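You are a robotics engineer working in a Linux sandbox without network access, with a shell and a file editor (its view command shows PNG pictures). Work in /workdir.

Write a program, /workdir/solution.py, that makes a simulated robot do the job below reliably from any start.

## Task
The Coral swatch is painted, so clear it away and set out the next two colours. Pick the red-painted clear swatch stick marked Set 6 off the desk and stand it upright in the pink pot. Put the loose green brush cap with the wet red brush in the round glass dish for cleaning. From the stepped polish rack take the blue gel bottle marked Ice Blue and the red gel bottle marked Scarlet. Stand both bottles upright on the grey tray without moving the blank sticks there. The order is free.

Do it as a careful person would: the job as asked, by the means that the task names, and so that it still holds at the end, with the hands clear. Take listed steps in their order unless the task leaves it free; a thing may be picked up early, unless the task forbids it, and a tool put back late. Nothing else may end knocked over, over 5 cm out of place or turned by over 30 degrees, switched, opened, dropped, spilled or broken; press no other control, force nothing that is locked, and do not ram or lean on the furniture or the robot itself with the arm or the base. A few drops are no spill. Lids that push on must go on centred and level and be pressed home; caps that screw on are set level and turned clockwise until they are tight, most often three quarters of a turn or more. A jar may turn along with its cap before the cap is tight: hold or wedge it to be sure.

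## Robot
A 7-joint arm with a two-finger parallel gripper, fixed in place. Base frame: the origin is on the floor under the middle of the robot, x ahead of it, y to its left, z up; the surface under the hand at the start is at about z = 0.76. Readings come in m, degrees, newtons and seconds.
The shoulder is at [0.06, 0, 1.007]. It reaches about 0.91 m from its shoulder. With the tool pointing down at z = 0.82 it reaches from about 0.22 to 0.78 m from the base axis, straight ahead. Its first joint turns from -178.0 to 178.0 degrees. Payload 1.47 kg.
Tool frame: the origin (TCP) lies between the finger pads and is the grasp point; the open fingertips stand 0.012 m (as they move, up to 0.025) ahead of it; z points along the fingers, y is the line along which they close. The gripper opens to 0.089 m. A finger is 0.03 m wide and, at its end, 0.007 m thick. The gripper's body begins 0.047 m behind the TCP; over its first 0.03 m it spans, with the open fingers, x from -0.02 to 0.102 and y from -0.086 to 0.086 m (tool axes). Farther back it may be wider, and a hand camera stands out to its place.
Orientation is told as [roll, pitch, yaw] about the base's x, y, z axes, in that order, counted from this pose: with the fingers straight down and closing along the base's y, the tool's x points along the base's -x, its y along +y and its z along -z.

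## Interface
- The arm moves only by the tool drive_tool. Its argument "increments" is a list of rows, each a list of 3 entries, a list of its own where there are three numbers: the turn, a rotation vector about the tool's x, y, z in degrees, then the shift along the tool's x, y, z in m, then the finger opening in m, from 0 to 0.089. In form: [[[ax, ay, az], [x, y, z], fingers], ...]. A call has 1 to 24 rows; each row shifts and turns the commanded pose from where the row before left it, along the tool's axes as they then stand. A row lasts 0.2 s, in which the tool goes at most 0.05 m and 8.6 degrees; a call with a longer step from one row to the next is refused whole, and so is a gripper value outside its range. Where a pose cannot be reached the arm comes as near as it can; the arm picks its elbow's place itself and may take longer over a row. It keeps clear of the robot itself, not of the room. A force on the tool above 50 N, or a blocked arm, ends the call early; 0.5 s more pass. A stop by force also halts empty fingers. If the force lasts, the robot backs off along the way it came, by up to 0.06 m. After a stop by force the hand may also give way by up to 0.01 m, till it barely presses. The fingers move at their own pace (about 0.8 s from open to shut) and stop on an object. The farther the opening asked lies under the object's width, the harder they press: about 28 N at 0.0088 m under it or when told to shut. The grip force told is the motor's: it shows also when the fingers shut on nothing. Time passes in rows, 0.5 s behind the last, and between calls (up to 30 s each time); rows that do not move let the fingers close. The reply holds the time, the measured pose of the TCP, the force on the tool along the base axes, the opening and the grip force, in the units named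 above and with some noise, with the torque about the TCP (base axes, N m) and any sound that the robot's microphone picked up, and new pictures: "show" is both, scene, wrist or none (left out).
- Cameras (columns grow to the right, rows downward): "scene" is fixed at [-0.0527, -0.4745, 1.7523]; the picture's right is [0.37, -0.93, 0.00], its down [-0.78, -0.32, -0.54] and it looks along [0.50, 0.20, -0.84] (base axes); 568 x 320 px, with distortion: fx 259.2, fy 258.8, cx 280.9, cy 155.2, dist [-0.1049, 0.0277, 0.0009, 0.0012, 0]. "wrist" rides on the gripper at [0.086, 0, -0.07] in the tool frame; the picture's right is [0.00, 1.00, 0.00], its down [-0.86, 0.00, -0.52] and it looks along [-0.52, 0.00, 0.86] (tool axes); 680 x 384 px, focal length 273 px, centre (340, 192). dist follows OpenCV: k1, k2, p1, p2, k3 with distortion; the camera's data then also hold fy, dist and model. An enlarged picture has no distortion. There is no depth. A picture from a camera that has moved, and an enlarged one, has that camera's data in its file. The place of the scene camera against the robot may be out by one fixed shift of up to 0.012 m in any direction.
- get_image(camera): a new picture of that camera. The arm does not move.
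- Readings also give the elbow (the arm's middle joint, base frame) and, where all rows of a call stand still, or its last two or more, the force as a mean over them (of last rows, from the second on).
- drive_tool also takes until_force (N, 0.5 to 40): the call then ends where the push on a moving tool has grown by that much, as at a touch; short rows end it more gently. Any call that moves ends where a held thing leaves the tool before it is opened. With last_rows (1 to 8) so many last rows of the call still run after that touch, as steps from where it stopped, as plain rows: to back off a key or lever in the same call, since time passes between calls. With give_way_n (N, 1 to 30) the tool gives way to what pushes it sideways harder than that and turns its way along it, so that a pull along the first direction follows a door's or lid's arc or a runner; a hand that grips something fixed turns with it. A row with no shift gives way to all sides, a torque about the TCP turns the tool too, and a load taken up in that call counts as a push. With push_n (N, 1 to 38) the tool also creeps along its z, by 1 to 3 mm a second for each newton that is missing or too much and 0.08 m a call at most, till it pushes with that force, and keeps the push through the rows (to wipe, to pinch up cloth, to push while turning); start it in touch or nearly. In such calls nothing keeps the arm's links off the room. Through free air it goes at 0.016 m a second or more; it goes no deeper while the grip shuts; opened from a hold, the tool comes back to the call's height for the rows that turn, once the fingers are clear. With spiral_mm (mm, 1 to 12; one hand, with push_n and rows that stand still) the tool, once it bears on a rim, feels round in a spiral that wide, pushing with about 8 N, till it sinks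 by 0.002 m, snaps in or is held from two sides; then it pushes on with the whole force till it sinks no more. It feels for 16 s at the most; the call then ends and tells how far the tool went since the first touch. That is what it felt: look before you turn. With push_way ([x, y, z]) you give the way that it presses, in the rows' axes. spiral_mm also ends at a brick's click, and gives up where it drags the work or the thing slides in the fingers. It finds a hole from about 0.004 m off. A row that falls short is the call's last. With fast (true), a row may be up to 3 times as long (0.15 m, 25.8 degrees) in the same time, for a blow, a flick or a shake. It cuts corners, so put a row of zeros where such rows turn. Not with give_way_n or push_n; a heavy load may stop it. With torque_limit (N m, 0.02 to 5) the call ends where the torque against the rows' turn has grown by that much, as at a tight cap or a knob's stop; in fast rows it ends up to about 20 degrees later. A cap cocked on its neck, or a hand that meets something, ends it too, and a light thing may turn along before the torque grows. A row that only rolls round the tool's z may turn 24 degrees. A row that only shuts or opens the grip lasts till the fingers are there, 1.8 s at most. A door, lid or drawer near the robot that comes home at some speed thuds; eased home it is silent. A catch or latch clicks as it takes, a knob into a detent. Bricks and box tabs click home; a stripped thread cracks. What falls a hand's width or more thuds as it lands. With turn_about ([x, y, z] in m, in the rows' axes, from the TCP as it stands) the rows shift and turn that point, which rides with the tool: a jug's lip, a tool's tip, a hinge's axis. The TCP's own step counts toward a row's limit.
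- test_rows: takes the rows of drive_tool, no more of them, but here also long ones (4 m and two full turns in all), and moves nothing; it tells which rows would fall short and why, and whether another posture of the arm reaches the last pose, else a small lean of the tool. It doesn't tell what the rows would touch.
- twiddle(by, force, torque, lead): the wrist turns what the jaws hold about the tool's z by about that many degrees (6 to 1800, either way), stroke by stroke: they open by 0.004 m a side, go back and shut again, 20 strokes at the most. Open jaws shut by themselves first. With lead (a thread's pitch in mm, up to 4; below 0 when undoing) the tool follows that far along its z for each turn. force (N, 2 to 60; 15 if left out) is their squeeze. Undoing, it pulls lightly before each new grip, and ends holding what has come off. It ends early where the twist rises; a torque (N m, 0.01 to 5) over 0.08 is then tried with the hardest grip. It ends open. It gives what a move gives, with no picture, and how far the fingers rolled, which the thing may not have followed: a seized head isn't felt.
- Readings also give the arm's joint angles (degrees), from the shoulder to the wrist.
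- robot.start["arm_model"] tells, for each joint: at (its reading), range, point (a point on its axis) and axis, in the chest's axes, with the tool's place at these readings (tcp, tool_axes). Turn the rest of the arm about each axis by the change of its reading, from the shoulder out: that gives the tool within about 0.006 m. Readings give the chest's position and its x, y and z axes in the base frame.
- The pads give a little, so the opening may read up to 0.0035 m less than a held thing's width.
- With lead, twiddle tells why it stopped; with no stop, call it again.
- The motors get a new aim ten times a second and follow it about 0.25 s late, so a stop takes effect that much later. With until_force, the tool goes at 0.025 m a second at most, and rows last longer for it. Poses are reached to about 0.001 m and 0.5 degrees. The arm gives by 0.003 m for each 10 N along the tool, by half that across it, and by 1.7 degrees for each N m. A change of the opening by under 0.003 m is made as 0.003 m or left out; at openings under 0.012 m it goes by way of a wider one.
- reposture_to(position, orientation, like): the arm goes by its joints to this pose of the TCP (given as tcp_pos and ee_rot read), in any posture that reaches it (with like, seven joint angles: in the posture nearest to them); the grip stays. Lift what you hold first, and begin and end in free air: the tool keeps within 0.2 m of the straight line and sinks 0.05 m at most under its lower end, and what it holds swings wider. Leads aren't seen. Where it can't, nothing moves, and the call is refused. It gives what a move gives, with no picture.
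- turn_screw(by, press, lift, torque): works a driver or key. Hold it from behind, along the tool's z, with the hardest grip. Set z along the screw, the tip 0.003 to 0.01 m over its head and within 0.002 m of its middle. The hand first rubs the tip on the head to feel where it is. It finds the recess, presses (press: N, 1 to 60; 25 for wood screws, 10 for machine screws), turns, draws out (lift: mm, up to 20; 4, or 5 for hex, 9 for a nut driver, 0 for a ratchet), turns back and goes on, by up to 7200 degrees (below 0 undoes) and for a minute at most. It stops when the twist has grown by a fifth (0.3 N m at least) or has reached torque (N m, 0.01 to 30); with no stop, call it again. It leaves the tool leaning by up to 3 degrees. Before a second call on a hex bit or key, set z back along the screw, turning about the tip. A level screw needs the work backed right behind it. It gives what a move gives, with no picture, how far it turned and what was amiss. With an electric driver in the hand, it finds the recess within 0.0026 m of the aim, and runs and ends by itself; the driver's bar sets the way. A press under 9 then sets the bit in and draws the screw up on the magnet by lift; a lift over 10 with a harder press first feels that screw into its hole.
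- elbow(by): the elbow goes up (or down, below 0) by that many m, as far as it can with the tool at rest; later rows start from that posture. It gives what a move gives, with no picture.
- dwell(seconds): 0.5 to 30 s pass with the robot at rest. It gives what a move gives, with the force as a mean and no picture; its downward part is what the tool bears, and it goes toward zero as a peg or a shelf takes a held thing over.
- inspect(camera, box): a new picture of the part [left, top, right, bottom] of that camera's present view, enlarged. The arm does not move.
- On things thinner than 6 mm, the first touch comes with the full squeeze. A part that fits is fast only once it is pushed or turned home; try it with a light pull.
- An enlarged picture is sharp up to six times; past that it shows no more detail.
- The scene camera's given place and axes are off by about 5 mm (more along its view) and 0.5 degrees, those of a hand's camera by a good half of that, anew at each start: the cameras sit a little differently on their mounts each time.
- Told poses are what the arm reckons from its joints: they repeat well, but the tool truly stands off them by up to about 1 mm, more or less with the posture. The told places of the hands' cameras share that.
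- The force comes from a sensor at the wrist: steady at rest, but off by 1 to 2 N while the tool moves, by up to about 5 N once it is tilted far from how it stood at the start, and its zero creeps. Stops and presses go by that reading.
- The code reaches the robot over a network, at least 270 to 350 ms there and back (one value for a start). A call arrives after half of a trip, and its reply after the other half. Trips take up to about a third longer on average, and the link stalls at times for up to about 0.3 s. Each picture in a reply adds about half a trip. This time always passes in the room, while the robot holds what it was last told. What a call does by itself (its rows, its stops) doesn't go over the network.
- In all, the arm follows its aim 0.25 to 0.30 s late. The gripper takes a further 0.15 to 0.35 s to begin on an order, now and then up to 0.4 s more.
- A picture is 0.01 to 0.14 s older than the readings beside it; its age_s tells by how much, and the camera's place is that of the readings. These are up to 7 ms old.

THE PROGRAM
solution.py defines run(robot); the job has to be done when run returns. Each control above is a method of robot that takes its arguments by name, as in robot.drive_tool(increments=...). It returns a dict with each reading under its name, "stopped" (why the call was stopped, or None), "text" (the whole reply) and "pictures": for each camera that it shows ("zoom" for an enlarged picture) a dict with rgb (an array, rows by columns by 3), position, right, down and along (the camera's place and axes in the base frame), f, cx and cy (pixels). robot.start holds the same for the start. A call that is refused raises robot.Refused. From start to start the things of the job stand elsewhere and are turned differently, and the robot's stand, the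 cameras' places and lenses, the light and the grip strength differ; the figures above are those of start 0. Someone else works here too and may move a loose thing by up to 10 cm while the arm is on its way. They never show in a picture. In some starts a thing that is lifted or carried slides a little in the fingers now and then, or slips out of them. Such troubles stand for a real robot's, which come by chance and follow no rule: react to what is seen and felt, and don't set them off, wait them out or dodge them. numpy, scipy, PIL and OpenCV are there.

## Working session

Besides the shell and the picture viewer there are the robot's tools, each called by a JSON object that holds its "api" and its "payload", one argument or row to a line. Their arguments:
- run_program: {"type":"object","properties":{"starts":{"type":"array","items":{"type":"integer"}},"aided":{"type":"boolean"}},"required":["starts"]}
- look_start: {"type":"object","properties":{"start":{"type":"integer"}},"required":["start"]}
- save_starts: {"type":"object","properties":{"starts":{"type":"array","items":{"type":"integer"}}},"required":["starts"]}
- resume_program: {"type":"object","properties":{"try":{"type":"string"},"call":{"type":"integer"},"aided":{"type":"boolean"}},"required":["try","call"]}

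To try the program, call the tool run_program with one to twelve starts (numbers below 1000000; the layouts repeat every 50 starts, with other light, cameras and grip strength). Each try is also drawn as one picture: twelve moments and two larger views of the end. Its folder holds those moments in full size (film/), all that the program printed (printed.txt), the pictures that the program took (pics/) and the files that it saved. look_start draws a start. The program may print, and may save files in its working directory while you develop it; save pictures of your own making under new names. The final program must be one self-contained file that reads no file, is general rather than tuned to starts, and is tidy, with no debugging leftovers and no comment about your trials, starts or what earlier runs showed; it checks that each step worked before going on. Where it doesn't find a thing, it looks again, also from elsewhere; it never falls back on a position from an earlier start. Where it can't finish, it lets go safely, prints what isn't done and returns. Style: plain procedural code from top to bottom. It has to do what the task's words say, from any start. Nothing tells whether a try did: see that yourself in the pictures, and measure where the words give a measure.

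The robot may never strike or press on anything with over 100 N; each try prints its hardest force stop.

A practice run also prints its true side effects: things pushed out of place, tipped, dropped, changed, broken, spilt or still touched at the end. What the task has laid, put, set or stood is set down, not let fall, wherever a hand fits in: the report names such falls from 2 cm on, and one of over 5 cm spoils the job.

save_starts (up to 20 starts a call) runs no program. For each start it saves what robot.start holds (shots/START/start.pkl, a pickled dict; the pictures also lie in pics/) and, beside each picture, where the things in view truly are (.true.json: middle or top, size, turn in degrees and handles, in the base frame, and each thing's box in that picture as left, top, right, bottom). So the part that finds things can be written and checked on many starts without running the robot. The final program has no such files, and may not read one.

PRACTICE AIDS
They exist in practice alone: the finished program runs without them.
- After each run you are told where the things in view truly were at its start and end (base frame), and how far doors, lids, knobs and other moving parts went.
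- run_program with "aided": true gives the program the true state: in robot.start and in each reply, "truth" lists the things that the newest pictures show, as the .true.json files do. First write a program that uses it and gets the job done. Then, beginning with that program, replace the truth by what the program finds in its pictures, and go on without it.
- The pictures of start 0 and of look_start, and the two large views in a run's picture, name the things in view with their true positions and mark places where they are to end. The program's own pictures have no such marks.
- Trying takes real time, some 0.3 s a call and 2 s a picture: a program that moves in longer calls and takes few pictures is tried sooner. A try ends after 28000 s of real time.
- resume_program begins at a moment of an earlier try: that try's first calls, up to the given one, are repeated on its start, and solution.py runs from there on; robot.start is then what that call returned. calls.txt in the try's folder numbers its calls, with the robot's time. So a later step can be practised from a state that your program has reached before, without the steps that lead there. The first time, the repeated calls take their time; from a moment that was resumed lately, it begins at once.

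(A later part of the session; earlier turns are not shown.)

{"api": "run_program", "payload": {
  "starts": [155,156,157,158,159,160,161,163,164,165,166,167],
  "aided": true
}}

```text
start 155: the program ran to its end; ended at 619 s after 363 calls; force stops 0; side effects: none; picture: runs/059_start155/film.png
truly, at the start (base frame, m): brush pot middle [0.42, -0.076, 0.798], turned -173.0 degrees; gel polish bottle middle [0.84, 0.179, 0.785], turned -121.0 degrees; swatch tray top [0.58, -0.595, 0.763], turned -90.0 degrees; brush cap middle [0.566, -0.336, 0.768], turned 16.0 degrees; glass dish middle [0.252, -0.579, 0.775], turned 142.0 degrees; marker cap middle [0.517, -0.112, 0.766], turned 17.0 degrees; marker pen middle [0.501, -0.061, 0.766], turned 17.0 degrees; brush cap middle [0.646, -0.421, 0.794], turned -89.0 degrees; gel polish bottle middle [0.532, -0.471, 0.78], turned 136.0 degrees; low heat key middle [0.757, -0.222, 0.851], slid to -0.0 (shut 0.0, open 0.002); brush cap middle [0.673, -0.42, 0.794], turned 3.0 degrees; ten second key middle [0.751, -0.162, 0.851], slid to -0.0 (shut 0.0, open 0.002); gel polish box lid middle [0.614, -0.058, 0.779], turned to -0.0 degrees (shut 0.0, open 150.0); sixty second key middle [0.768, -0.201, 0.855], slid to -0.0 (shut 0.0, open 0.002); thirty second key middle [0.766, -0.18, 0.855], slid to -0.0 (shut 0.0, open 0.002); base coat bottle middle [0.646, -0.421, 0.78], turned -89.0 degrees
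truly, at the end (base frame, m): brush pot middle [0.42, -0.076, 0.798], turned -173.0 degrees; gel polish bottle middle [0.528, -0.634, 0.783], turned 172.0 degrees; swatch tray top [0.58, -0.595, 0.763], turned -90.0 degrees; gel polish bottle middle [0.527, -0.554, 0.783], turned -165.0 degrees; brush cap middle [0.253, -0.583, 0.782], turned 18.0 degrees; glass dish middle [0.252, -0.58, 0.775], turned 142.0 degrees; brush cap middle [0.527, -0.554, 0.797], turned -165.0 degrees; brush cap middle [0.528, -0.634, 0.797], turned 172.0 degrees; swatch stick middle [0.555, -0.597, 0.765], turned 86.0 degrees; swatch stick middle [0.582, -0.595, 0.765], turned 91.0 degrees; swatch tray middle [0.58, -0.595, 0.764], turned -90.0 degrees; swatch stick middle [0.609, -0.597, 0.765], turned 88.0 degrees; gel polish bottle middle [0.532, -0.471, 0.78], turned 136.0 degrees; swatch stick middle [0.636, -0.595, 0.765], turned 93.0 degrees; brush cap middle [0.646, -0.421, 0.794], turned -89.0 degrees; brush cap middle [0.673, -0.42, 0.794], turned 3.0 degrees
truly, parts that move: low heat key slides from 0 (shut) to 2 (open) mm: -0 at the start, -0 to -0 on the way, -0 at the end; ten second key slides from 0 (shut) to 2 (open) mm: -0 at the start, -0 to -0 on the way, -0 at the end; gel polish box lid turns from 0 (shut) to 150 (open) degrees: -0 at the start, -0 to -0 on the way, -0 at the end; sixty second key slides from 0 (shut) to 2 (open) mm: -0 at the start, -0 to -0 on the way, -0 at the end; thirty second key slides from 0 (shut) to 2 (open) mm: -0 at the start, -0 to -0 on the way, -0 at the end; nail tip case lid turns from 0 (shut) to 115 (open) degrees: -0 at the start, -0 to -0 on the way, -0 at the end; cleanser pump slides from 0 (shut) to 12 (open) mm: -0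 at the start, -0 to -0 on the way, -0 at the end
Setback with the swatch stick: the fingers shut on nothing.
Setback with the swatch stick: stopped in row 1: the held thing left the tool; the commanded pose is now the measured one.
Done: swatch stick upright in the pink pot.
Done: brush cap in the glass dish.
Done: Ice Blue bottle on the tray.
Done: Scarlet bottle on the tray.
t 619.0 pics 99 cpu 67 MB 176

start 156: the program ran to its end; ended at 418 s after 262 calls; force stops 0; side effects: none; picture: runs/059_start156/film.png
truly, at the start (base frame, m): swatch stick middle [0.358, -0.372, 0.762], turned 171.0 degrees; brush pot middle [0.288, -0.048, 0.798], turned -81.0 degrees; gel polish bottle middle [0.84, 0.179, 0.785], turned -121.0 degrees; swatch tray top [0.58, -0.595, 0.763], turned -90.0 degrees; brush cap middle [0.566, -0.336, 0.768], turned 16.0 degrees; glass dish middle [0.272, -0.543, 0.775], turned 130.0 degrees; gel polish bottle middle [0.549, -0.392, 0.78], turned -38.0 degrees; brush cap middle [0.646, -0.421, 0.794], turned -89.0 degrees; marker cap middle [0.517, -0.112, 0.766], turned 17.0 degrees; brush cap middle [0.673, -0.419, 0.794], turned 3.0 degrees; base coat bottle middle [0.646, -0.421, 0.78], turned -89.0 degrees; swatch stick middle [0.555, -0.597, 0.765], turned 86.0 degrees; business card middle [0.667, -0.346, 0.76], turned -120.0 degrees; top coat bottle middle [0.673, -0.419, 0.78], turned 3.0 degrees; marker pen middle [0.501, -0.061, 0.766], turned 17.0 degrees; swatch stick middle [0.582, -0.595, 0.765], turned 91.0 degrees
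truly, at the end (base frame, m): brush pot middle [0.288, -0.048, 0.798], turned -81.0 degrees; gel polish bottle middle [0.528, -0.637, 0.783], turned 172.0 degrees; swatch tray top [0.58, -0.595, 0.763], turned -90.0 degrees; gel polish bottle middle [0.526, -0.554, 0.783], turned -165.0 degrees; brush cap middle [0.273, -0.548, 0.783], turned 21.0 degrees; glass dish middle [0.272, -0.544, 0.775], turned 129.0 degrees; brush cap middle [0.526, -0.554, 0.797], turned -165.0 degrees; brush cap middle [0.528, -0.637, 0.797], turned 172.0 degrees; swatch stick middle [0.555, -0.597, 0.765], turned 86.0 degrees; swatch stick middle [0.582, -0.595, 0.765], turned 91.0 degrees; swatch tray middle [0.58, -0.595, 0.764], turned -90.0 degrees; swatch stick middle [0.609, -0.597, 0.765], turned 88.0 degrees; swatch stick middle [0.636, -0.595, 0.765], turned 93.0 degrees; brush cap middle [0.646, -0.421, 0.794], turned -89.0 degrees; brush cap middle [0.673, -0.419, 0.794], turned 3.0 degrees; cleanser pump middle [0.799, -0.58, 0.888], slid to -0.0 (shut 0.0, open 0.012)
truly, parts that move: gel polish box lid turns from 0 (shut) to 150 (open) degrees: -0 at the start, -0 to -0 on the way, -0 at the end; nail tip case lid turns from 0 (shut) to 115 (open) degrees: -0 at the start, -0 to -0 on the way, -0 at the end; ten second key slides from 0 (shut) to 2 (open) mm: -0 at the start, -0 to -0 on the way, -0 at the end; thirty second key slides from 0 (shut) to 2 (open) mm: -0 at the start, -0 to -0 on the way, -0 at the end; sixty second key slides from 0 (shut) to 2 (open) mm: -0 at the start, -0 to -0 on the way, -0 at the end; low heat key slides from 0 (shut) to 2 (open) mm: -0 at the start, -0 to -0 on the way, -0 at the end; cleanser pump slides from 0 (shut) to 12 (open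) mm: -0 at the start, -0 to -0 on the way, -0 at the end
Done: swatch stick upright in the pink pot.
Done: brush cap in the glass dish.
Done: Ice Blue bottle on the tray.
Done: Scarlet bottle on the tray.
t 417.6 pics 82 cpu 51 MB 178

start 157: the program ran to its end; ended at 773 s after 473 calls; force stops 0; side effects: none; picture: runs/059_start157/film.png
truly, at the start (base frame, m): brush pot middle [0.393, -0.016, 0.798], turned -81.0 degrees; gel polish bottle middle [0.84, 0.179, 0.785], turned -121.0 degrees; swatch tray top [0.58, -0.595, 0.763], turned -90.0 degrees; gel polish bottle middle [0.908, 0.138, 0.817], turned -106.0 degrees; brush cap middle [0.566, -0.336, 0.768], turned 16.0 degrees; glass dish middle [0.456, -0.283, 0.775], turned 96.0 degrees; marker cap middle [0.517, -0.112, 0.766], turned 17.0 degrees; marker pen middle [0.501, -0.061, 0.766], turned 17.0 degrees; gel polish box lid middle [0.614, -0.058, 0.779], turned to -0.0 degrees (shut 0.0, open 150.0); gel polish box middle [0.616, -0.057, 0.769], turned -72.0 degrees; ten second key middle [0.751, -0.162, 0.851], slid to -0.0 (shut 0.0, open 0.002); thirty second key middle [0.766, -0.18, 0.855], slid to -0.0 (shut 0.0, open 0.002); mixing cup middle [0.679, -0.039, 0.768], turned -90.0 degrees; low heat key middle [0.757, -0.222, 0.851], slid to -0.0 (shut 0.0, open 0.002); sixty second key middle [0.768, -0.201, 0.855], slid to -0.0 (shut 0.0, open 0.002); nail buffer middle [0.708, -0.052, 0.779], turned -87.0 degrees
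truly, at the end (base frame, m): brush pot middle [0.393, -0.016, 0.798], turned -81.0 degrees; gel polish bottle middle [0.531, -0.637, 0.783], turned 37.0 degrees; swatch tray top [0.58, -0.595, 0.763], turned -90.0 degrees; gel polish bottle middle [0.528, -0.554, 0.783], turned -169.0 degrees; brush cap middle [0.46, -0.284, 0.783], turned 88.0 degrees; glass dish middle [0.457, -0.283, 0.775], turned 96.0 degrees; brush cap middle [0.528, -0.554, 0.797], turned -169.0 degrees; brush cap middle [0.531, -0.637, 0.797], turned 37.0 degrees; swatch stick middle [0.555, -0.597, 0.765], turned 86.0 degrees; swatch stick middle [0.582, -0.595, 0.765], turned 91.0 degrees; swatch tray middle [0.58, -0.595, 0.764], turned -90.0 degrees; swatch stick middle [0.609, -0.597, 0.765], turned 88.0 degrees; swatch stick middle [0.636, -0.595, 0.765], turned 93.0 degrees; brush cap middle [0.646, -0.421, 0.794], turned -89.0 degrees; gel polish bottle middle [0.512, -0.436, 0.78], turned 118.0 degrees; brush cap middle [0.673, -0.42, 0.794], turned 3.0 degrees
truly, parts that move: gel polish box lid turns from 0 (shut) to 150 (open) degrees: -0 at the start, -0 to -0 on the way, -0 at the end; ten second key slides from 0 (shut) to 2 (open) mm: -0 at the start, -0 to -0 on the way, -0 at the end; thirty second key slides from 0 (shut) to 2 (open) mm: -0 at the start, -0 to -0 on the way, -0 at the end; low heat key slides from 0 (shut) to 2 (open) mm: -0 at the start, -0 to -0 on the way, -0 at the end; sixty second key slides from 0 (shut) to 2 (open) mm: -0 at the start, -0 to -0 on the way, -0 at the end; nail tip case lid turns from 0 (shut) to 115 (open) degrees: -0 at the start, -0 to -0 on the way, -0 at the end; cleanser pump slides from 0 (shut) to 12 (open) mm: -0 at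 the start, -0 to -0 on the way, -0 at the end
Setback with the swatch stick: the swatch stick has been moved.
Setback with the Ice Blue bottle: stopped in row 5: the held thing left the tool; the commanded pose is now the measured one.
Setback with the Ice Blue bottle: the fingers did not get down beside it.
Done: swatch stick upright in the pink pot.
Done: brush cap in the glass dish.
Done: Ice Blue bottle on the tray.
Done: Scarlet bottle on the tray.
t 772.7 pics 124 cpu 83 MB 182

start 158: the program ran to its end; ended at 468 s after 291 calls; force stops 0; side effects: none; picture: runs/059_start158/film.png
truly, at the start (base frame, m): swatch stick middle [0.411, -0.094, 0.762], turned 101.0 degrees; brush pot middle [0.332, 0.022, 0.798], turned 121.0 degrees; gel polish bottle middle [0.84, 0.179, 0.785], turned -121.0 degrees; swatch tray top [0.58, -0.595, 0.763], turned -90.0 degrees; gel polish bottle middle [0.908, 0.138, 0.817], turned -106.0 degrees; brush cap middle [0.566, -0.336, 0.768], turned 16.0 degrees; glass dish middle [0.392, -0.492, 0.775], turned 25.0 degrees; gel polish bottle middle [0.5, -0.241, 0.78], turned 163.0 degrees
truly, at the end (base frame, m): swatch stick middle [0.308, 0.02, 0.814], turned 180.0 degrees; brush pot middle [0.332, 0.022, 0.798], turned 121.0 degrees; gel polish bottle middle [0.528, -0.635, 0.783], turned 172.0 degrees; swatch tray top [0.58, -0.595, 0.763], turned -90.0 degrees; gel polish bottle middle [0.527, -0.554, 0.783], turned -165.0 degrees; brush cap middle [0.394, -0.495, 0.783], turned 33.0 degrees; glass dish middle [0.392, -0.492, 0.775], turned 25.0 degrees; brush cap middle [0.527, -0.554, 0.797], turned -165.0 degrees; brush cap middle [0.528, -0.635, 0.797], turned 172.0 degrees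; swatch stick middle [0.555, -0.597, 0.765], turned 86.0 degrees; swatch stick middle [0.582, -0.595, 0.765], turned 91.0 degrees; swatch tray middle [0.58, -0.595, 0.764], turned -90.0 degrees; swatch stick middle [0.609, -0.597, 0.765], turned 88.0 degrees; swatch stick middle [0.636, -0.595, 0.765], turned 93.0 degrees; brush cap middle [0.646, -0.421, 0.794], turned -89.0 degrees; brush cap middle [0.673, -0.42, 0.794], turned 3.0 degrees
truly, parts that move: gel polish box lid turns from 0 (shut) to 150 (open) degrees: -0 at the start, -0 to -0 on the way, -0 at the end; nail tip case lid turns from 0 (shut) to 115 (open) degrees: -0 at the start, -0 to -0 on the way, -0 at the end; ten second key slides from 0 (shut) to 2 (open) mm: -0 at the start, -0 to -0 on the way, -0 at the end; thirty second key slides from 0 (shut) to 2 (open) mm: -0 at the start, -0 to -0 on the way, -0 at the end; sixty second key slides from 0 (shut) to 2 (open) mm: -0 at the start, -0 to -0 on the way, -0 at the end; low heat key slides from 0 (shut) to 2 (open) mm: -0 at the start, -0 to -0 on the way, -0 at the end; cleanser pump slides from 0 (shut) to 12 (open) mm: -0 at the start, -0 to -0 on the way, -0 at the end
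Done: swatch stick upright in the pink pot.
Done: brush cap in the glass dish.
Done: Ice Blue bottle on the tray.
Done: Scarlet bottle on the tray.
t 467.8 pics 86 cpu 60 MB 178

start 159: the program ran to its end; ended at 492 s after 293 calls; force stops 0; side effects: none; picture: runs/059_start159/film.png
truly, at the start (base frame, m): swatch stick middle [0.378, -0.399, 0.762], turned -125.0 degrees; brush pot middle [0.367, 0.161, 0.798], turned -133.0 degrees; swatch tray top [0.58, -0.595, 0.763], turned -90.0 degrees; gel polish bottle middle [0.908, 0.138, 0.817], turned -106.0 degrees; brush cap middle [0.566, -0.336, 0.768], turned 16.0 degrees; glass dish middle [0.33, -0.619, 0.775], turned -147.0 degrees; marker pen middle [0.501, -0.061, 0.766], turned 17.0 degrees; marker cap middle [0.517, -0.112, 0.766], turned 17.0 degrees; gel polish box lid middle [0.614, -0.058, 0.779], turned to -0.0 degrees (shut 0.0, open 150.0); gel polish box middle [0.616, -0.057, 0.769], turned -72.0 degrees; gel polish bottle middle [0.522, -0.321, 0.78], turned -114.0 degrees; ten second key middle [0.751, -0.162, 0.851], slid to -0.0 (shut 0.0, open 0.002); mixing cup middle [0.679, -0.039, 0.768], turned -90.0 degrees; thirty second key middle [0.766, -0.18, 0.855], slid to -0.0 (shut 0.0, open 0.002); nail buffer middle [0.708, -0.052, 0.779], turned -87.0 degrees; low heat key middle [0.757, -0.222, 0.851], slid to -0.0 (shut 0.0, open 0.002)
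truly, at the end (base frame, m): gel polish bottle middle [0.526, -0.635, 0.783], turned 171.0 degrees; swatch tray top [0.58, -0.595, 0.763], turned -90.0 degrees; gel polish bottle middle [0.525, -0.552, 0.783], turned -165.0 degrees; brush cap middle [0.331, -0.623, 0.783], turned 26.0 degrees; glass dish middle [0.331, -0.62, 0.775], turned -147.0 degrees; brush cap middle [0.525, -0.552, 0.797], turned -165.0 degrees; brush cap middle [0.526, -0.635, 0.797], turned 171.0 degrees; swatch stick middle [0.555, -0.597, 0.765], turned 86.0 degrees; swatch stick middle [0.582, -0.595, 0.765], turned 91.0 degrees; swatch tray middle [0.58, -0.595, 0.764], turned -90.0 degrees; swatch stick middle [0.609, -0.597, 0.765], turned 88.0 degrees; swatch stick middle [0.636, -0.595, 0.765], turned 93.0 degrees; brush cap middle [0.646, -0.421, 0.794], turned -89.0 degrees; brush cap middle [0.673, -0.42, 0.794], turned 3.0 degrees; cleanser pump middle [0.799, -0.58, 0.888], slid to -0.0 (shut 0.0, open 0.012); base coat bottle middle [0.646, -0.421, 0.78], turned -89.0 degrees
truly, parts that move: gel polish box lid turns from 0 (shut) to 150 (open) degrees: -0 at the start, -0 to -0 on the way, -0 at the end; ten second key slides from 0 (shut) to 2 (open) mm: -0 at the start, -0 to -0 on the way, -0 at the end; thirty second key slides from 0 (shut) to 2 (open) mm: -0 at the start, -0 to -0 on the way, -0 at the end; low heat key slides from 0 (shut) to 2 (open) mm: -0 at the start, -0 to -0 on the way, -0 at the end; nail tip case lid turns from 0 (shut) to 115 (open) degrees: -0 at the start, -0 to -0 on the way, -0 at the end; sixty second key slides from 0 (shut) to 2 (open) mm: -0 at the start, -0 to -0 on the way, -0 at the end; cleanser pump slides from 0 (shut) to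 12 (open) mm: -0 at the start, -0 to -0 on the way, -0 at the end; small foam drawer slides from 0 (shut) to 115 (open) mm: 0 at the start, 0 to 0 on the way, 0 at the end
Setback with the Ice Blue bottle: stopped in row 5: the held thing left the tool; the commanded pose is now the measured one.
Done: swatch stick upright in the pink pot.
Done: brush cap in the glass dish.
Done: Ice Blue bottle on the tray.
Done: Scarlet bottle on the tray.
t 491.8 pics 90 cpu 56 MB 178

start 160: the program ran to its end; ended at 429 s after 262 calls; force stops 0; side effects: none; picture: runs/059_start160/film.png
truly, at the start (base frame, m): swatch stick middle [0.364, -0.278, 0.762], turned -86.0 degrees; brush pot middle [0.406, 0.204, 0.798], turned 160.0 degrees; gel polish bottle middle [0.84, 0.179, 0.785], turned -121.0 degrees; swatch tray top [0.58, -0.595, 0.763], turned -90.0 degrees; gel polish bottle middle [0.908, 0.138, 0.817], turned -106.0 degrees; brush cap middle [0.566, -0.336, 0.768], turned 16.0 degrees; glass dish middle [0.315, -0.556, 0.775], turned 14.0 degrees; marker cap middle [0.517, -0.112, 0.766], turned 17.0 degrees; marker pen middle [0.501, -0.061, 0.766], turned 17.0 degrees; gel polish bottle middle [0.541, -0.232, 0.78], turned 44.0 degrees; gel polish box lid middle [0.614, -0.058, 0.779], turned to -0.0 degrees (shut 0.0, open 150.0); gel polish box middle [0.616, -0.057, 0.769], turned -72.0 degrees; ten second key middle [0.751, -0.162, 0.851], slid to -0.0 (shut 0.0, open 0.002); thirty second key middle [0.766, -0.18, 0.855], slid to -0.0 (shut 0.0, open 0.002); low heat key middle [0.757, -0.222, 0.851], slid to -0.0 (shut 0.0, open 0.002); sixty second key middle [0.768, -0.201, 0.855], slid to -0.0 (shut 0.0, open 0.002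)
truly, at the end (base frame, m): brush pot middle [0.406, 0.204, 0.798], turned 160.0 degrees; gel polish bottle middle [0.529, -0.635, 0.783], turned 173.0 degrees; swatch tray top [0.58, -0.595, 0.763], turned -90.0 degrees; gel polish bottle middle [0.526, -0.554, 0.783], turned -165.0 degrees; glass dish middle [0.315, -0.556, 0.775], turned 14.0 degrees; brush cap middle [0.526, -0.554, 0.797], turned -165.0 degrees; brush cap middle [0.529, -0.635, 0.797], turned 173.0 degrees; swatch stick middle [0.555, -0.597, 0.765], turned 86.0 degrees; swatch stick middle [0.582, -0.595, 0.765], turned 91.0 degrees; swatch tray middle [0.58, -0.595, 0.764], turned -90.0 degrees; swatch stick middle [0.609, -0.597, 0.765], turned 88.0 degrees; swatch stick middle [0.636, -0.595, 0.765], turned 93.0 degrees; brush cap middle [0.646, -0.421, 0.794], turned -89.0 degrees; brush cap middle [0.673, -0.42, 0.794], turned 3.0 degrees; cleanser pump middle [0.799, -0.58, 0.888], slid to -0.0 (shut 0.0, open 0.012); base coat bottle middle [0.646, -0.421, 0.78], turned -89.0 degrees
truly, parts that move: gel polish box lid turns from 0 (shut) to 150 (open) degrees: -0 at the start, -0 to -0 on the way, -0 at the end; ten second key slides from 0 (shut) to 2 (open) mm: -0 at the start, -0 to -0 on the way, -0 at the end; thirty second key slides from 0 (shut) to 2 (open) mm: -0 at the start, -0 to -0 on the way, -0 at the end; low heat key slides from 0 (shut) to 2 (open) mm: -0 at the start, -0 to -0 on the way, -0 at the end; sixty second key slides from 0 (shut) to 2 (open) mm: -0 at the start, -0 to -0 on the way, -0 at the end; nail tip case lid turns from 0 (shut) to 115 (open) degrees: -0 at the start, -0 to -0 on the way, -0 at the end; cleanser pump slides from 0 (shut) to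 12 (open) mm: -0 at the start, -0 to -0 on the way, -0 at the end
Done: swatch stick upright in the pink pot.
Done: brush cap in the glass dish.
Done: Ice Blue bottle on the tray.
Done: Scarlet bottle on the tray.
t 428.5 pics 82 cpu 55 MB 179

start 161: the program ran to its end; ended at 446 s after 266 calls; force stops 0; side effects: none; picture: runs/059_start161/film.png
truly, at the start (base frame, m): swatch stick middle [0.365, -0.074, 0.762], turned -108.0 degrees; brush pot middle [0.376, 0.278, 0.798], turned -87.0 degrees; gel polish bottle middle [0.84, 0.179, 0.785], turned -121.0 degrees; swatch tray top [0.58, -0.595, 0.763], turned -90.0 degrees; gel polish bottle middle [0.908, 0.138, 0.817], turned -106.0 degrees; brush cap middle [0.566, -0.336, 0.768], turned 16.0 degrees; glass dish middle [0.398, -0.619, 0.775], turned -54.0 degrees; emery board middle [0.5, 0.18, 0.762], turned -82.0 degrees; marker pen middle [0.501, -0.061, 0.766], turned 17.0 degrees
truly, at the end (base frame, m): brush pot middle [0.376, 0.278, 0.798], turned -87.0 degrees; gel polish bottle middle [0.53, -0.636, 0.783], turned 172.0 degrees; swatch tray top [0.58, -0.595, 0.763], turned -90.0 degrees; gel polish bottle middle [0.526, -0.554, 0.783], turned -165.0 degrees; brush cap middle [0.4, -0.623, 0.782], turned 28.0 degrees; glass dish middle [0.398, -0.62, 0.775], turned -54.0 degrees; brush cap middle [0.526, -0.554, 0.797], turned -165.0 degrees; brush cap middle [0.53, -0.636, 0.797], turned 172.0 degrees; swatch stick middle [0.555, -0.597, 0.765], turned 86.0 degrees; swatch stick middle [0.582, -0.595, 0.765], turned 91.0 degrees; swatch tray middle [0.58, -0.595, 0.764], turned -90.0 degrees; swatch stick middle [0.609, -0.597, 0.765], turned 88.0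 degrees; swatch stick middle [0.636, -0.595, 0.765], turned 93.0 degrees; brush cap middle [0.646, -0.421, 0.794], turned -89.0 degrees; brush cap middle [0.673, -0.42, 0.794], turned 3.0 degrees; cleanser pump middle [0.799, -0.58, 0.888], slid to -0.0 (shut 0.0, open 0.012)
truly, parts that move: gel polish box lid turns from 0 (shut) to 150 (open) degrees: -0 at the start, -0 to -0 on the way, -0 at the end; nail tip case lid turns from 0 (shut) to 115 (open) degrees: -0 at the start, -0 to -0 on the way, -0 at the end; ten second key slides from 0 (shut) to 2 (open) mm: -0 at the start, -0 to -0 on the way, -0 at the end; thirty second key slides from 0 (shut) to 2 (open) mm: -0 at the start, -0 to -0 on the way, -0 at the end; sixty second key slides from 0 (shut) to 2 (open) mm: -0 at the start, -0 to -0 on the way, -0 at the end; low heat key slides from 0 (shut) to 2 (open) mm: -0 at the start, -0 to -0 on the way, -0 at the end; cleanser pump slides from 0 (shut) to 12 (open) mm: -0 at the start, -0 to -0 on the way, -0 at the end
Done: swatch stick upright in the pink pot.
Done: brush cap in the glass dish.
Done: Ice Blue bottle on the tray.
Done: Scarlet bottle on the tray.
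t 445.8 pics 82 cpu 56 MB 179

start 163: the program ran to its end; ended at 458 s after 265 calls; force stops 0; side effects: none; picture: runs/059_start163/film.png
truly, at the start (base frame, m): swatch stick middle [0.359, -0.307, 0.762], turned -16.0 degrees; brush pot middle [0.308, 0.127, 0.798], turned -106.0 degrees; gel polish bottle middle [0.84, 0.129, 0.785], turned -121.0 degrees; swatch tray top [0.58, -0.645, 0.763], turned -90.0 degrees; brush cap middle [0.566, -0.386, 0.768], turned 16.0 degrees; glass dish middle [0.256, -0.56, 0.775], turned 35.0 degrees
truly, at the end (base frame, m): brush pot middle [0.308, 0.127, 0.798], turned -106.0 degrees; gel polish bottle middle [0.527, -0.686, 0.783], turned 171.0 degrees; swatch tray top [0.58, -0.645, 0.763], turned -90.0 degrees; gel polish bottle middle [0.526, -0.605, 0.783], turned -164.0 degrees; brush cap middle [0.256, -0.564, 0.783], turned 19.0 degrees; glass dish middle [0.256, -0.56, 0.775], turned 35.0 degrees; brush cap middle [0.526, -0.605, 0.797], turned -164.0 degrees; brush cap middle [0.527, -0.686, 0.797], turned 171.0 degrees; swatch stick middle [0.555, -0.647, 0.765], turned 86.0 degrees; swatch stick middle [0.582, -0.645, 0.765], turned 91.0 degrees; swatch tray middle [0.58, -0.645, 0.764], turned -90.0 degrees; swatch stick middle [0.609, -0.647, 0.765], turned 88.0 degrees; swatch stick middle [0.636, -0.645, 0.765], turned 93.0 degrees; brush cap middle [0.646, -0.471, 0.794], turned -89.0 degrees; brush cap middle [0.673, -0.47, 0.794], turned 3.0 degrees; cleanser pump middle [0.799, -0.63, 0.888], slid to -0.0 (shut 0.0, open 0.012)
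truly, parts that move: gel polish box lid turns from 0 (shut) to 150 (open) degrees: -0 at the start, -0 to -0 on the way, -0 at the end; nail tip case lid turns from 0 (shut) to 115 (open) degrees: -0 at the start, -0 to -0 on the way, -0 at the end; ten second key slides from 0 (shut) to 2 (open) mm: -0 at the start, -0 to -0 on the way, -0 at the end; thirty second key slides from 0 (shut) to 2 (open) mm: -0 at the start, -0 to -0 on the way, -0 at the end; sixty second key slides from 0 (shut) to 2 (open) mm: -0 at the start, -0 to -0 on the way, -0 at the end; low heat key slides from 0 (shut) to 2 (open) mm: -0 at the start, -0 to -0 on the way, -0 at the end; cleanser pump slides from 0 (shut) to 12 (open) mm: -0 at the start, -0 to -0 on the way, -0 at the end; small foam drawer slides from 0 (shut) to 115 (open) mm: 0 at the start, 0 to 0 on the way, 0 at the end
Done: swatch stick upright in the pink pot.
Done: brush cap in the glass dish.
Done: Ice Blue bottle on the tray.
Done: Scarlet bottle on the tray.
t 458.3 pics 82 cpu 54 MB 180

start 164: the program ran to its end; ended at 487 s after 300 calls; force stops 0; side effects: none; picture: runs/059_start164/film.png
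truly, at the start (base frame, m): swatch stick middle [0.365, -0.232, 0.762], turned 127.0 degrees; brush pot middle [0.275, 0.242, 0.798], turned -173.0 degrees; gel polish bottle middle [0.84, 0.179, 0.785], turned -121.0 degrees; swatch tray top [0.58, -0.595, 0.763], turned -90.0 degrees; gel polish bottle middle [0.908, 0.138, 0.817], turned -106.0 degrees; brush cap middle [0.566, -0.336, 0.768], turned 16.0 degrees; glass dish middle [0.335, -0.369, 0.775], turned -81.0 degrees; marker pen middle [0.501, -0.061, 0.766], turned 17.0 degrees; marker cap middle [0.517, -0.112, 0.766], turned 17.0 degrees; gel polish box lid middle [0.614, -0.058, 0.779], turned to -0.0 degrees (shut 0.0, open 150.0); gel polish box middle [0.616, -0.057, 0.769], turned -72.0 degrees; emery board middle [0.5, 0.18, 0.762], turned -82.0 degrees; mixing cup middle [0.679, -0.039, 0.768], turned -90.0 degrees; gel polish bottle middle [0.632, -0.222, 0.78], turned 30.0 degrees; nail buffer middle [0.708, -0.052, 0.779], turned -87.0 degrees; nail buffer middle [0.704, -0.051, 0.766], turned -86.0 degrees
truly, at the end (base frame, m): brush pot middle [0.275, 0.242, 0.798], turned -173.0 degrees; gel polish bottle middle [0.528, -0.635, 0.783], turned 172.0 degrees; swatch tray top [0.58, -0.595, 0.763], turned -90.0 degrees; gel polish bottle middle [0.526, -0.552, 0.783], turned -165.0 degrees; brush cap middle [0.335, -0.373, 0.783], turned -82.0 degrees; glass dish middle [0.335, -0.369, 0.775], turned -81.0 degrees; brush cap middle [0.526, -0.552, 0.797], turned -165.0 degrees; brush cap middle [0.528, -0.635, 0.797], turned 172.0 degrees; swatch stick middle [0.555, -0.597, 0.765], turned 86.0 degrees; swatch stick middle [0.582, -0.595, 0.765], turned 91.0 degrees; swatch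 tray middle [0.58, -0.595, 0.764], turned -90.0 degrees; swatch stick middle [0.609, -0.597, 0.765], turned 88.0 degrees; swatch stick middle [0.636, -0.595, 0.765], turned 93.0 degrees; brush cap middle [0.646, -0.421, 0.794], turned -89.0 degrees; brush cap middle [0.673, -0.42, 0.794], turned 3.0 degrees; cleanser pump middle [0.799, -0.58, 0.888], slid to -0.0 (shut 0.0, open 0.012)
truly, parts that move: gel polish box lid turns from 0 (shut) to 150 (open) degrees: -0 at the start, -0 to -0 on the way, -0 at the end; nail tip case lid turns from 0 (shut) to 115 (open) degrees: -0 at the start, -0 to -0 on the way, -0 at the end; ten second key slides from 0 (shut) to 2 (open) mm: -0 at the start, -0 to -0 on the way, -0 at the end; thirty second key slides from 0 (shut) to 2 (open) mm: -0 at the start, -0 to -0 on the way, -0 at the end; sixty second key slides from 0 (shut) to 2 (open) mm: -0 at the start, -0 to -0 on the way, -0 at the end; low heat key slides from 0 (shut) to 2 (open) mm: -0 at the start, -0 to -0 on the way, -0 at the end; cleanser pump slides from 0 (shut) to 12 (open) mm: -0 at the start, -0 to -0 on the way, -0 at the end
Setback with the brush cap: stopped in row 6: the held thing left the tool; the commanded pose is now the measured one.
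Done: swatch stick upright in the pink pot.
Done: brush cap in the glass dish.
Done: Ice Blue bottle on the tray.
Done: Scarlet bottle on the tray.
t 486.6 pics 90 cpu 58 MB 178

start 165: the program ran to its end; ended at 431 s after 265 calls; force stops 0; side effects: none; picture: runs/059_start165/film.png
truly, at the start (base frame, m): swatch stick middle [0.328, -0.374, 0.762], turned 165.0 degrees; brush pot middle [0.425, 0.072, 0.798], turned -124.0 degrees; gel polish bottle middle [0.84, 0.179, 0.785], turned -121.0 degrees; swatch tray top [0.58, -0.595, 0.763], turned -90.0 degrees; gel polish bottle middle [0.908, 0.138, 0.817], turned -106.0 degrees; brush cap middle [0.566, -0.336, 0.768], turned 16.0 degrees; glass dish middle [0.249, -0.272, 0.775], turned -96.0 degrees; marker pen middle [0.501, -0.061, 0.766], turned 17.0 degrees; emery board middle [0.5, 0.18, 0.762], turned -82.0 degrees; marker cap middle [0.517, -0.112, 0.766], turned 17.0 degrees; gel polish box lid middle [0.614, -0.058, 0.779], turned to -0.0 degrees (shut 0.0, open 150.0); gel polish box middle [0.616, -0.057, 0.769], turned -72.0 degrees; mixing cup middle [0.679, -0.039, 0.768], turned -90.0 degrees
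truly, at the end (base frame, m): brush pot middle [0.425, 0.072, 0.798], turned -124.0 degrees; gel polish bottle middle [0.528, -0.636, 0.783], turned 172.0 degrees; swatch tray top [0.58, -0.595, 0.763], turned -90.0 degrees; gel polish bottle middle [0.525, -0.555, 0.783], turned -166.0 degrees; brush cap middle [0.245, -0.276, 0.783], turned -56.0 degrees; glass dish middle [0.248, -0.273, 0.775], turned -96.0 degrees; brush cap middle [0.525, -0.555, 0.797], turned -166.0 degrees; brush cap middle [0.528, -0.636, 0.797], turned 172.0 degrees; swatch stick middle [0.555, -0.597, 0.765], turned 86.0 degrees; swatch stick middle [0.582, -0.595, 0.765], turned 91.0 degrees; swatch tray middle [0.58, -0.595, 0.764], turned -90.0 degrees; swatch stick middle [0.609, -0.597, 0.765], turned 88.0 degrees; swatch stick middle [0.636, -0.595, 0.765], turned 93.0 degrees; brush cap middle [0.646, -0.421, 0.794], turned -89.0 degrees; brush cap middle [0.673, -0.42, 0.794], turned 3.0 degrees; cleanser pump middle [0.799, -0.58, 0.888], slid to -0.0 (shut 0.0, open 0.012)
truly, parts that move: gel polish box lid turns from 0 (shut) to 150 (open) degrees: -0 at the start, -0 to -0 on the way, -0 at the end; nail tip case lid turns from 0 (shut) to 115 (open) degrees: -0 at the start, -0 to -0 on the way, -0 at the end; ten second key slides from 0 (shut) to 2 (open) mm: -0 at the start, -0 to -0 on the way, -0 at the end; thirty second key slides from 0 (shut) to 2 (open) mm: -0 at the start, -0 to -0 on the way, -0 at the end; sixty second key slides from 0 (shut) to 2 (open) mm: -0 at the start, -0 to -0 on the way, -0 at the end; low heat key slides from 0 (shut) to 2 (open) mm: -0 at the start, -0 to -0 on the way, -0 at the end; cleanser pump slides from 0 (shut) to 12 (open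) mm: -0 at the start, -0 to -0 on the way, -0 at the end
Done: swatch stick upright in the pink pot.
Done: brush cap in the glass dish.
Done: Ice Blue bottle on the tray.
Done: Scarlet bottle on the tray.
t 430.6 pics 82 cpu 56 MB 179

start 166: the program ran to its end; ended at 461 s after 264 calls; force stops 0; side effects: none; picture: runs/059_start166/film.png
truly, at the start (base frame, m): swatch stick middle [0.32, -0.296, 0.762], turned -107.0 degrees; brush pot middle [0.299, 0.122, 0.798], turned 35.0 degrees; gel polish bottle middle [0.84, 0.179, 0.785], turned -121.0 degrees; swatch tray top [0.58, -0.595, 0.763], turned -90.0 degrees; gel polish bottle middle [0.908, 0.138, 0.817], turned -106.0 degrees; brush cap middle [0.566, -0.336, 0.768], turned 16.0 degrees; glass dish middle [0.323, -0.575, 0.775], turned -7.0 degrees; marker pen middle [0.501, -0.061, 0.766], turned 17.0 degrees; emery board middle [0.5, 0.18, 0.762], turned -82.0 degrees; marker cap middle [0.517, -0.112, 0.766], turned 17.0 degrees; gel polish box lid middle [0.614, -0.058, 0.779], turned to -0.0 degrees (shut 0.0, open 150.0); gel polish box middle [0.616, -0.057, 0.769], turned -72.0 degrees
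truly, at the end (base frame, m): brush pot middle [0.299, 0.122, 0.798], turned 35.0 degrees; gel polish bottle middle [0.528, -0.637, 0.783], turned 172.0 degrees; swatch tray top [0.58, -0.595, 0.763], turned -90.0 degrees; gel polish bottle middle [0.527, -0.554, 0.783], turned -166.0 degrees; brush cap middle [0.323, -0.58, 0.783], turned 21.0 degrees; glass dish middle [0.323, -0.576, 0.775], turned -8.0 degrees; brush cap middle [0.527, -0.554, 0.797], turned -166.0 degrees; brush cap middle [0.528, -0.637, 0.797], turned 172.0 degrees; swatch stick middle [0.555, -0.597, 0.765], turned 86.0 degrees; swatch stick middle [0.582, -0.595, 0.765], turned 91.0 degrees; swatch tray middle [0.58, -0.595, 0.764], turned -90.0 degrees; swatch stick middle [0.609, -0.597, 0.765], turned 88.0 degrees; swatch stick middle [0.636, -0.595, 0.765], turned 93.0 degrees; gel polish bottle middle [0.507, -0.473, 0.78], turned -127.0 degrees; brush cap middle [0.646, -0.421, 0.794], turned -89.0 degrees; brush cap middle [0.673, -0.42, 0.794], turned 3.0 degrees
truly, parts that move: gel polish box lid turns from 0 (shut) to 150 (open) degrees: -0 at the start, -0 to -0 on the way, -0 at the end; nail tip case lid turns from 0 (shut) to 115 (open) degrees: -0 at the start, -0 to -0 on the way, -0 at the end; ten second key slides from 0 (shut) to 2 (open) mm: -0 at the start, -0 to -0 on the way, -0 at the end; thirty second key slides from 0 (shut) to 2 (open) mm: -0 at the start, -0 to -0 on the way, -0 at the end; sixty second key slides from 0 (shut) to 2 (open) mm: -0 at the start, -0 to -0 on the way, -0 at the end; low heat key slides from 0 (shut) to 2 (open) mm: -0 at the start, -0 to -0 on the way, -0 at the end; cleanser pump slides from 0 (shut) to 12 (open) mm: -0 at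 the start, -0 to -0 on the way, -0 at the end
Done: swatch stick upright in the pink pot.
Done: brush cap in the glass dish.
Done: Ice Blue bottle on the tray.
Done: Scarlet bottle on the tray.
t 461.1 pics 82 cpu 55 MB 177

start 167: the program ran to its end; ended at 815 s after 535 calls; force stops 1, the hardest at 65 N; side effects: none; picture: runs/059_start167/film.png
truly, at the start (base frame, m): swatch stick middle [0.373, -0.153, 0.762], turned 168.0 degrees; brush pot middle [0.243, 0.02, 0.798], turned 22.0 degrees; gel polish bottle middle [0.84, 0.179, 0.785], turned -121.0 degrees; swatch tray top [0.58, -0.595, 0.763], turned -90.0 degrees; gel polish bottle middle [0.908, 0.138, 0.817], turned -106.0 degrees; brush cap middle [0.566, -0.336, 0.768], turned 16.0 degrees; glass dish middle [0.301, -0.237, 0.775], turned 73.0 degrees; emery board middle [0.5, 0.18, 0.762], turned -82.0 degrees; marker pen middle [0.501, -0.061, 0.766], turned 17.0 degrees
truly, at the end (base frame, m): brush pot middle [0.243, 0.02, 0.798], turned 22.0 degrees; gel polish bottle middle [0.53, -0.635, 0.783], turned 170.0 degrees; swatch tray top [0.58, -0.595, 0.763], turned -90.0 degrees; gel polish bottle middle [0.527, -0.554, 0.783], turned -168.0 degrees; brush cap middle [0.299, -0.241, 0.783], turned -43.0 degrees; glass dish middle [0.301, -0.238, 0.775], turned 73.0 degrees; brush cap middle [0.527, -0.554, 0.797], turned -168.0 degrees; brush cap middle [0.53, -0.635, 0.797], turned 170.0 degrees; swatch stick middle [0.555, -0.597, 0.765], turned 86.0 degrees; swatch stick middle [0.582, -0.595, 0.765], turned 91.0 degrees; swatch tray middle [0.58, -0.595, 0.764], turned -90.0 degrees; swatch stick middle [0.609, -0.597, 0.765], turned 88.0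 degrees; swatch stick middle [0.636, -0.595, 0.765], turned 93.0 degrees; gel polish bottle middle [0.534, -0.451, 0.78], turned -104.0 degrees; brush cap middle [0.646, -0.421, 0.794], turned -89.0 degrees; brush cap middle [0.673, -0.42, 0.794], turned 3.0 degrees
truly, parts that move: gel polish box lid turns from 0 (shut) to 150 (open) degrees: -0 at the start, -0 to -0 on the way, -0 at the end; nail tip case lid turns from 0 (shut) to 115 (open) degrees: -0 at the start, -0 to -0 on the way, -0 at the end; ten second key slides from 0 (shut) to 2 (open) mm: -0 at the start, -0 to -0 on the way, -0 at the end; thirty second key slides from 0 (shut) to 2 (open) mm: -0 at the start, -0 to -0 on the way, -0 at the end; sixty second key slides from 0 (shut) to 2 (open) mm: -0 at the start, -0 to -0 on the way, -0 at the end; low heat key slides from 0 (shut) to 2 (open) mm: -0 at the start, -0 to -0 on the way, -0 at the end; cleanser pump slides from 0 (shut) to 12 (open) mm: -0 at the start, -0 to -0 on the way, -0 at the end
Setback with the swatch stick: stopped in row 1: the force on the tool passed its limit at 65 N (the readings are from after the stop); the commanded pose is now the measured one.
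Setback with the swatch stick: stopped in row 1: the held thing left the tool; the commanded pose is now the measured one.
Setback with the swatch stick: stopped in row 1: the held thing left the tool; the commanded pose is now the measured one.
Setback with the Ice Blue bottle: stopped in row 5: the held thing left the tool; the commanded pose is now the measured one.
Setback with the Ice Blue bottle: stopped in row 5: the held thing left the tool; the commanded pose is now the measured one.
Done: swatch stick upright in the pink pot.
Done: brush cap in the glass dish.
Done: Ice Blue bottle on the tray.
Done: Scarlet bottle on the tray.
t 814.4 pics 124 cpu 83 MB 178
```

```bash
cd /workdir; python dev/sm.py '059_*' | grep -v inhand | cut -c1-330; grep -n -B22 -A6 "passed its limit" runs/059_start167/log.txt | grep -v -E "PIC|find_flat" | cut -c1-165 | head -40
```

```text
059_start155 po0.64 di0.85 st0.95! ca0.82 tr0.76 bl0.73 re0.77 | slide_stick@c49 pinch_0.045_25_180@c49 pinch_0.066_52@c76 recover_stick@c90 pinch_0.066_52@c109 left_the_tool@c129 left_the_tool@c130 left_the_tool@c131 recover_stick@c131 pinch_0.066_52@c152 foot27,1,77 foot27,-1,76 lean12(0.84) lean12(0.83)
059_start156 po0.59 di0.81 st0.93 ca0.83 tr0.69 bl0.66 re0.74 | pinch_0.066_52@c49 foot26,-0,77 foot26,-0,76 lean10(0.85) lean11(0.83)
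059_start157 po0.63 di0.82 st0.88 ca0.83 tr0.77 bl0.72!!! fa0.80 re0.57 | slide_stick@c49 pinch_0.045_25_180@c49 recover_stick@c57 slide_stick@c73 pinch_0.045_25_0@c73 slide_stick@c128 pinch_0.045_25_0@c128 pinch_0.066_52@c155 foot27,0,76 foot27,-2,77 lean13(0.83) left_the_tool@c268 recover_blue@c268 take_fallen@c287 lay_in_the_
059_start158 po0.61 di0.81 st0.96 ca0.85 tr0.81 bl0.76 re0.73 | slide_stick@c49 pinch_0.045_25_0@c49 pinch_0.066_45@c76 foot33,0,72 foot31,1,70 lean10(0.85) lean10(0.82)
059_start159 po0.63 di0.84 st0.96 ca0.81 tr0.77 bl0.75 re0.73 | pinch_0.066_52@c49 foot27,-0,77 foot26,-1,76 lean10(0.80) left_the_tool@c158 recover_blue@c158 lean10(0.80)
059_start160 po0.67 di0.83 st0.96 ca0.75 tr0.73 bl0.73 re0.67 | pinch_0.066_52@c49 foot26,0,77 foot26,0,76 lean12(0.78) lean12(0.78)
059_start161 po0.62 di0.84 st0.80 ca0.78 tr0.68 bl0.71 re0.64 | pinch_0.066_52@c49 foot27,0,78 foot27,-0,77 lean11(0.80) lean11(0.81)
059_start163 po0.62 di0.85 st0.83 ca0.81 tr0.76 bl0.75 re0.78 | pinch_0.066_52@c49 foot27,1,78 foot27,1,77 lean10(0.88) lean11(0.87)
059_start164 po0.62 di0.80 st0.95 ca0.82 tr0.76 bl0.71 re0.76 | pinch_0.066_45@c51 foot33,1,71 foot33,1,72 lean10(0.88) left_the_tool@c117 recover_cap@c117 cap_is_done=F@c128 lean10(0.90)
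059_start165 po0.60 di0.75 st0.96 ca0.81 tr0.74 bl0.75 re0.77 | pinch_0.066_45@c51 foot32,2,71 foot32,1,71 lean11(0.88) lean12(0.86)
059_start166 po0.61 di0.83 st0.96 ca0.77 tr0.75 bl0.74 re0.73 | pinch_0.066_52@c49 foot27,-0,77 foot27,1,77 lean10(0.87) lean10(0.88)
059_start167 po0.59 di0.73 st0.95 ca0.80 tr0.67 bl0.65 re0.65! | slide_stick@c49 pinch_0.045_25_180@c49 slide_stick@c104 pinch_0.045_25_0@c104 recover_stick@c115 slide_stick@c134 pinch_0.045_25_0@c134 pinch_0.066_45@c189 left_the_tool@c203 recover_stick@c203 pinch_0.066_45@c219 left_the_tool@c241 recover_stick@c241 pinch_0.066_4
154-  160 c104    < recognise = {look=stick score=0.9458 place=[ 0.3916 -0.1604  0.761 ] heading=347.5} TRUE [0.371, -0.155, 0.762] yaw 167.0 tilt 0 cpu 0.9
155-  160 c104   < find_stick = {look=stick score=0.9458 place=[ 0.3916 -0.1604  0.761 ] heading=347.5}  cpu 1.2
156-  160 c104   > slide_stick {look=stick score=0.9458 place=[ 0.3916 -0.1604  0.761 ] heading=347.5}
157-  160 c104    > pinch 0.045 25 0
158-  166 c105     . drive 2 [ 0.4097 -0.154   0.9796] q [-23. -36.  -1. 156.  -1.  33.   1.] F [-0.2, 0.0, 0.2] w 0.0888 0.1  
159-  168 c106     . repos 0 [ 0.3805 -0.1576  0.9801] q [ 18. -56. -44. 156. -44.  50.  17.] F [-0.2, 0.1, 0.1] w 0.0888 0.1  
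160-  169 c107     . drive 1 [ 0.3805 -0.1575  0.9805] q [ 18. -56. -43. 156. -43.  50.  17.] F [-0.2, 0.1, 0.1] w 0.0888 0.1  
161-  170 c108     . drive 1 [ 0.3805 -0.1575  0.9805] q [ 18. -56. -43. 156. -43.  50.  17.] F [-0.1, 0.1, 0.0] w 0.0239 0.0  
162-  172 c109     . drive 2 [ 0.3805 -0.1575  0.9805] q [ 18. -56. -43. 156. -43.  50.  17.] F [-0.1, 0.0, 0.1] w 0.0239 0.1  
163-  174 c110     . drive 5 [ 0.3798 -0.1582  0.819 ] q [ 23. -18. -70. 165. -64.   3.  27.] F [0.0, 0.1, 0.1] w 0.0239 0.0  
164-  174 c110     > confirm stick 0.008
165-  174 c110      > recognise stick [ 0.3916 -0.1604  0.761 ] 0.12 0.85
170-  174 c112      < recognise = {look=stick score=0.9555 place=[ 0.3914 -0.1609  0.761 ] heading=347.1} TRUE [0.371, -0.155, 0.762] yaw 167.0 tilt 0 cpu 1.3
171-  174 c112     < confirm = {look=stick score=0.9555 place=[ 0.3914 -0.1609  0.761 ] heading=347.1}  cpu 1.3
172-  178 c113     . drive 6 [ 0.3802 -0.1583  0.7958] q [ 37.  -6. -82. 166. -55.  -9.  22.] F [0.0, 0.6, 0.1] w 0.0239 0.1  
173-  180 c114     . drive 8 [ 0.3805 -0.1589  0.7889] q [ 50.  -5. -94. 167. -44. -11.  13.] F [-2.1, 0.4, 5.5] w 0.0239 0.1 stopped in row 6: the force on the tool
174:  182 c115     . drive 1 [ 0.3816 -0.1612  0.7886] q [ 52.  -6. -95. 166. -43. -10.  12.] F [-3.8, 3.4, 10.6] w 0.0252 1.4 stopped in row 1: the force on the too
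175:  182 c115    ! pinch stopped in row 1: the force on the tool passed its limit at 65 N (the readings are from after the stop); the commanded pose is now the meas
176:  182 c115   ! slide_stick stopped in row 1: the force on the tool passed its limit at 65 N (the readings are from after the stop); the commanded pose is now the
177-  182 c115   > recover stick
178-  184 c116    . drive 4 [ 0.3786 -0.1581  0.8215] q [ 20. -18. -67. 165. -66.   2.  29.] F [0.2, -0.1, 0.1] w 0.0235 0.1  
179-  184 c116    > set_down 0.0589 1.5
180-  189 c117     . drive 24 [ 0.3792 -0.1582  0.7895] q [ 23.   7. -70. 162. -71. -21.  41.] F [0.0, -0.1, 0.0] w 0.0235 0.1 stopped in row 19: the force on the to
181-  190 c118     . drive 5 [ 0.3795 -0.1582  0.7894] q [ 23.   7. -70. 162. -70. -22.  40.] F [0.1, -0.2, 0.2] w 0.0235 0.1 stopped in row 1: the force on the tool
182-  190 c118    < set_down = True  cpu 0.0
```

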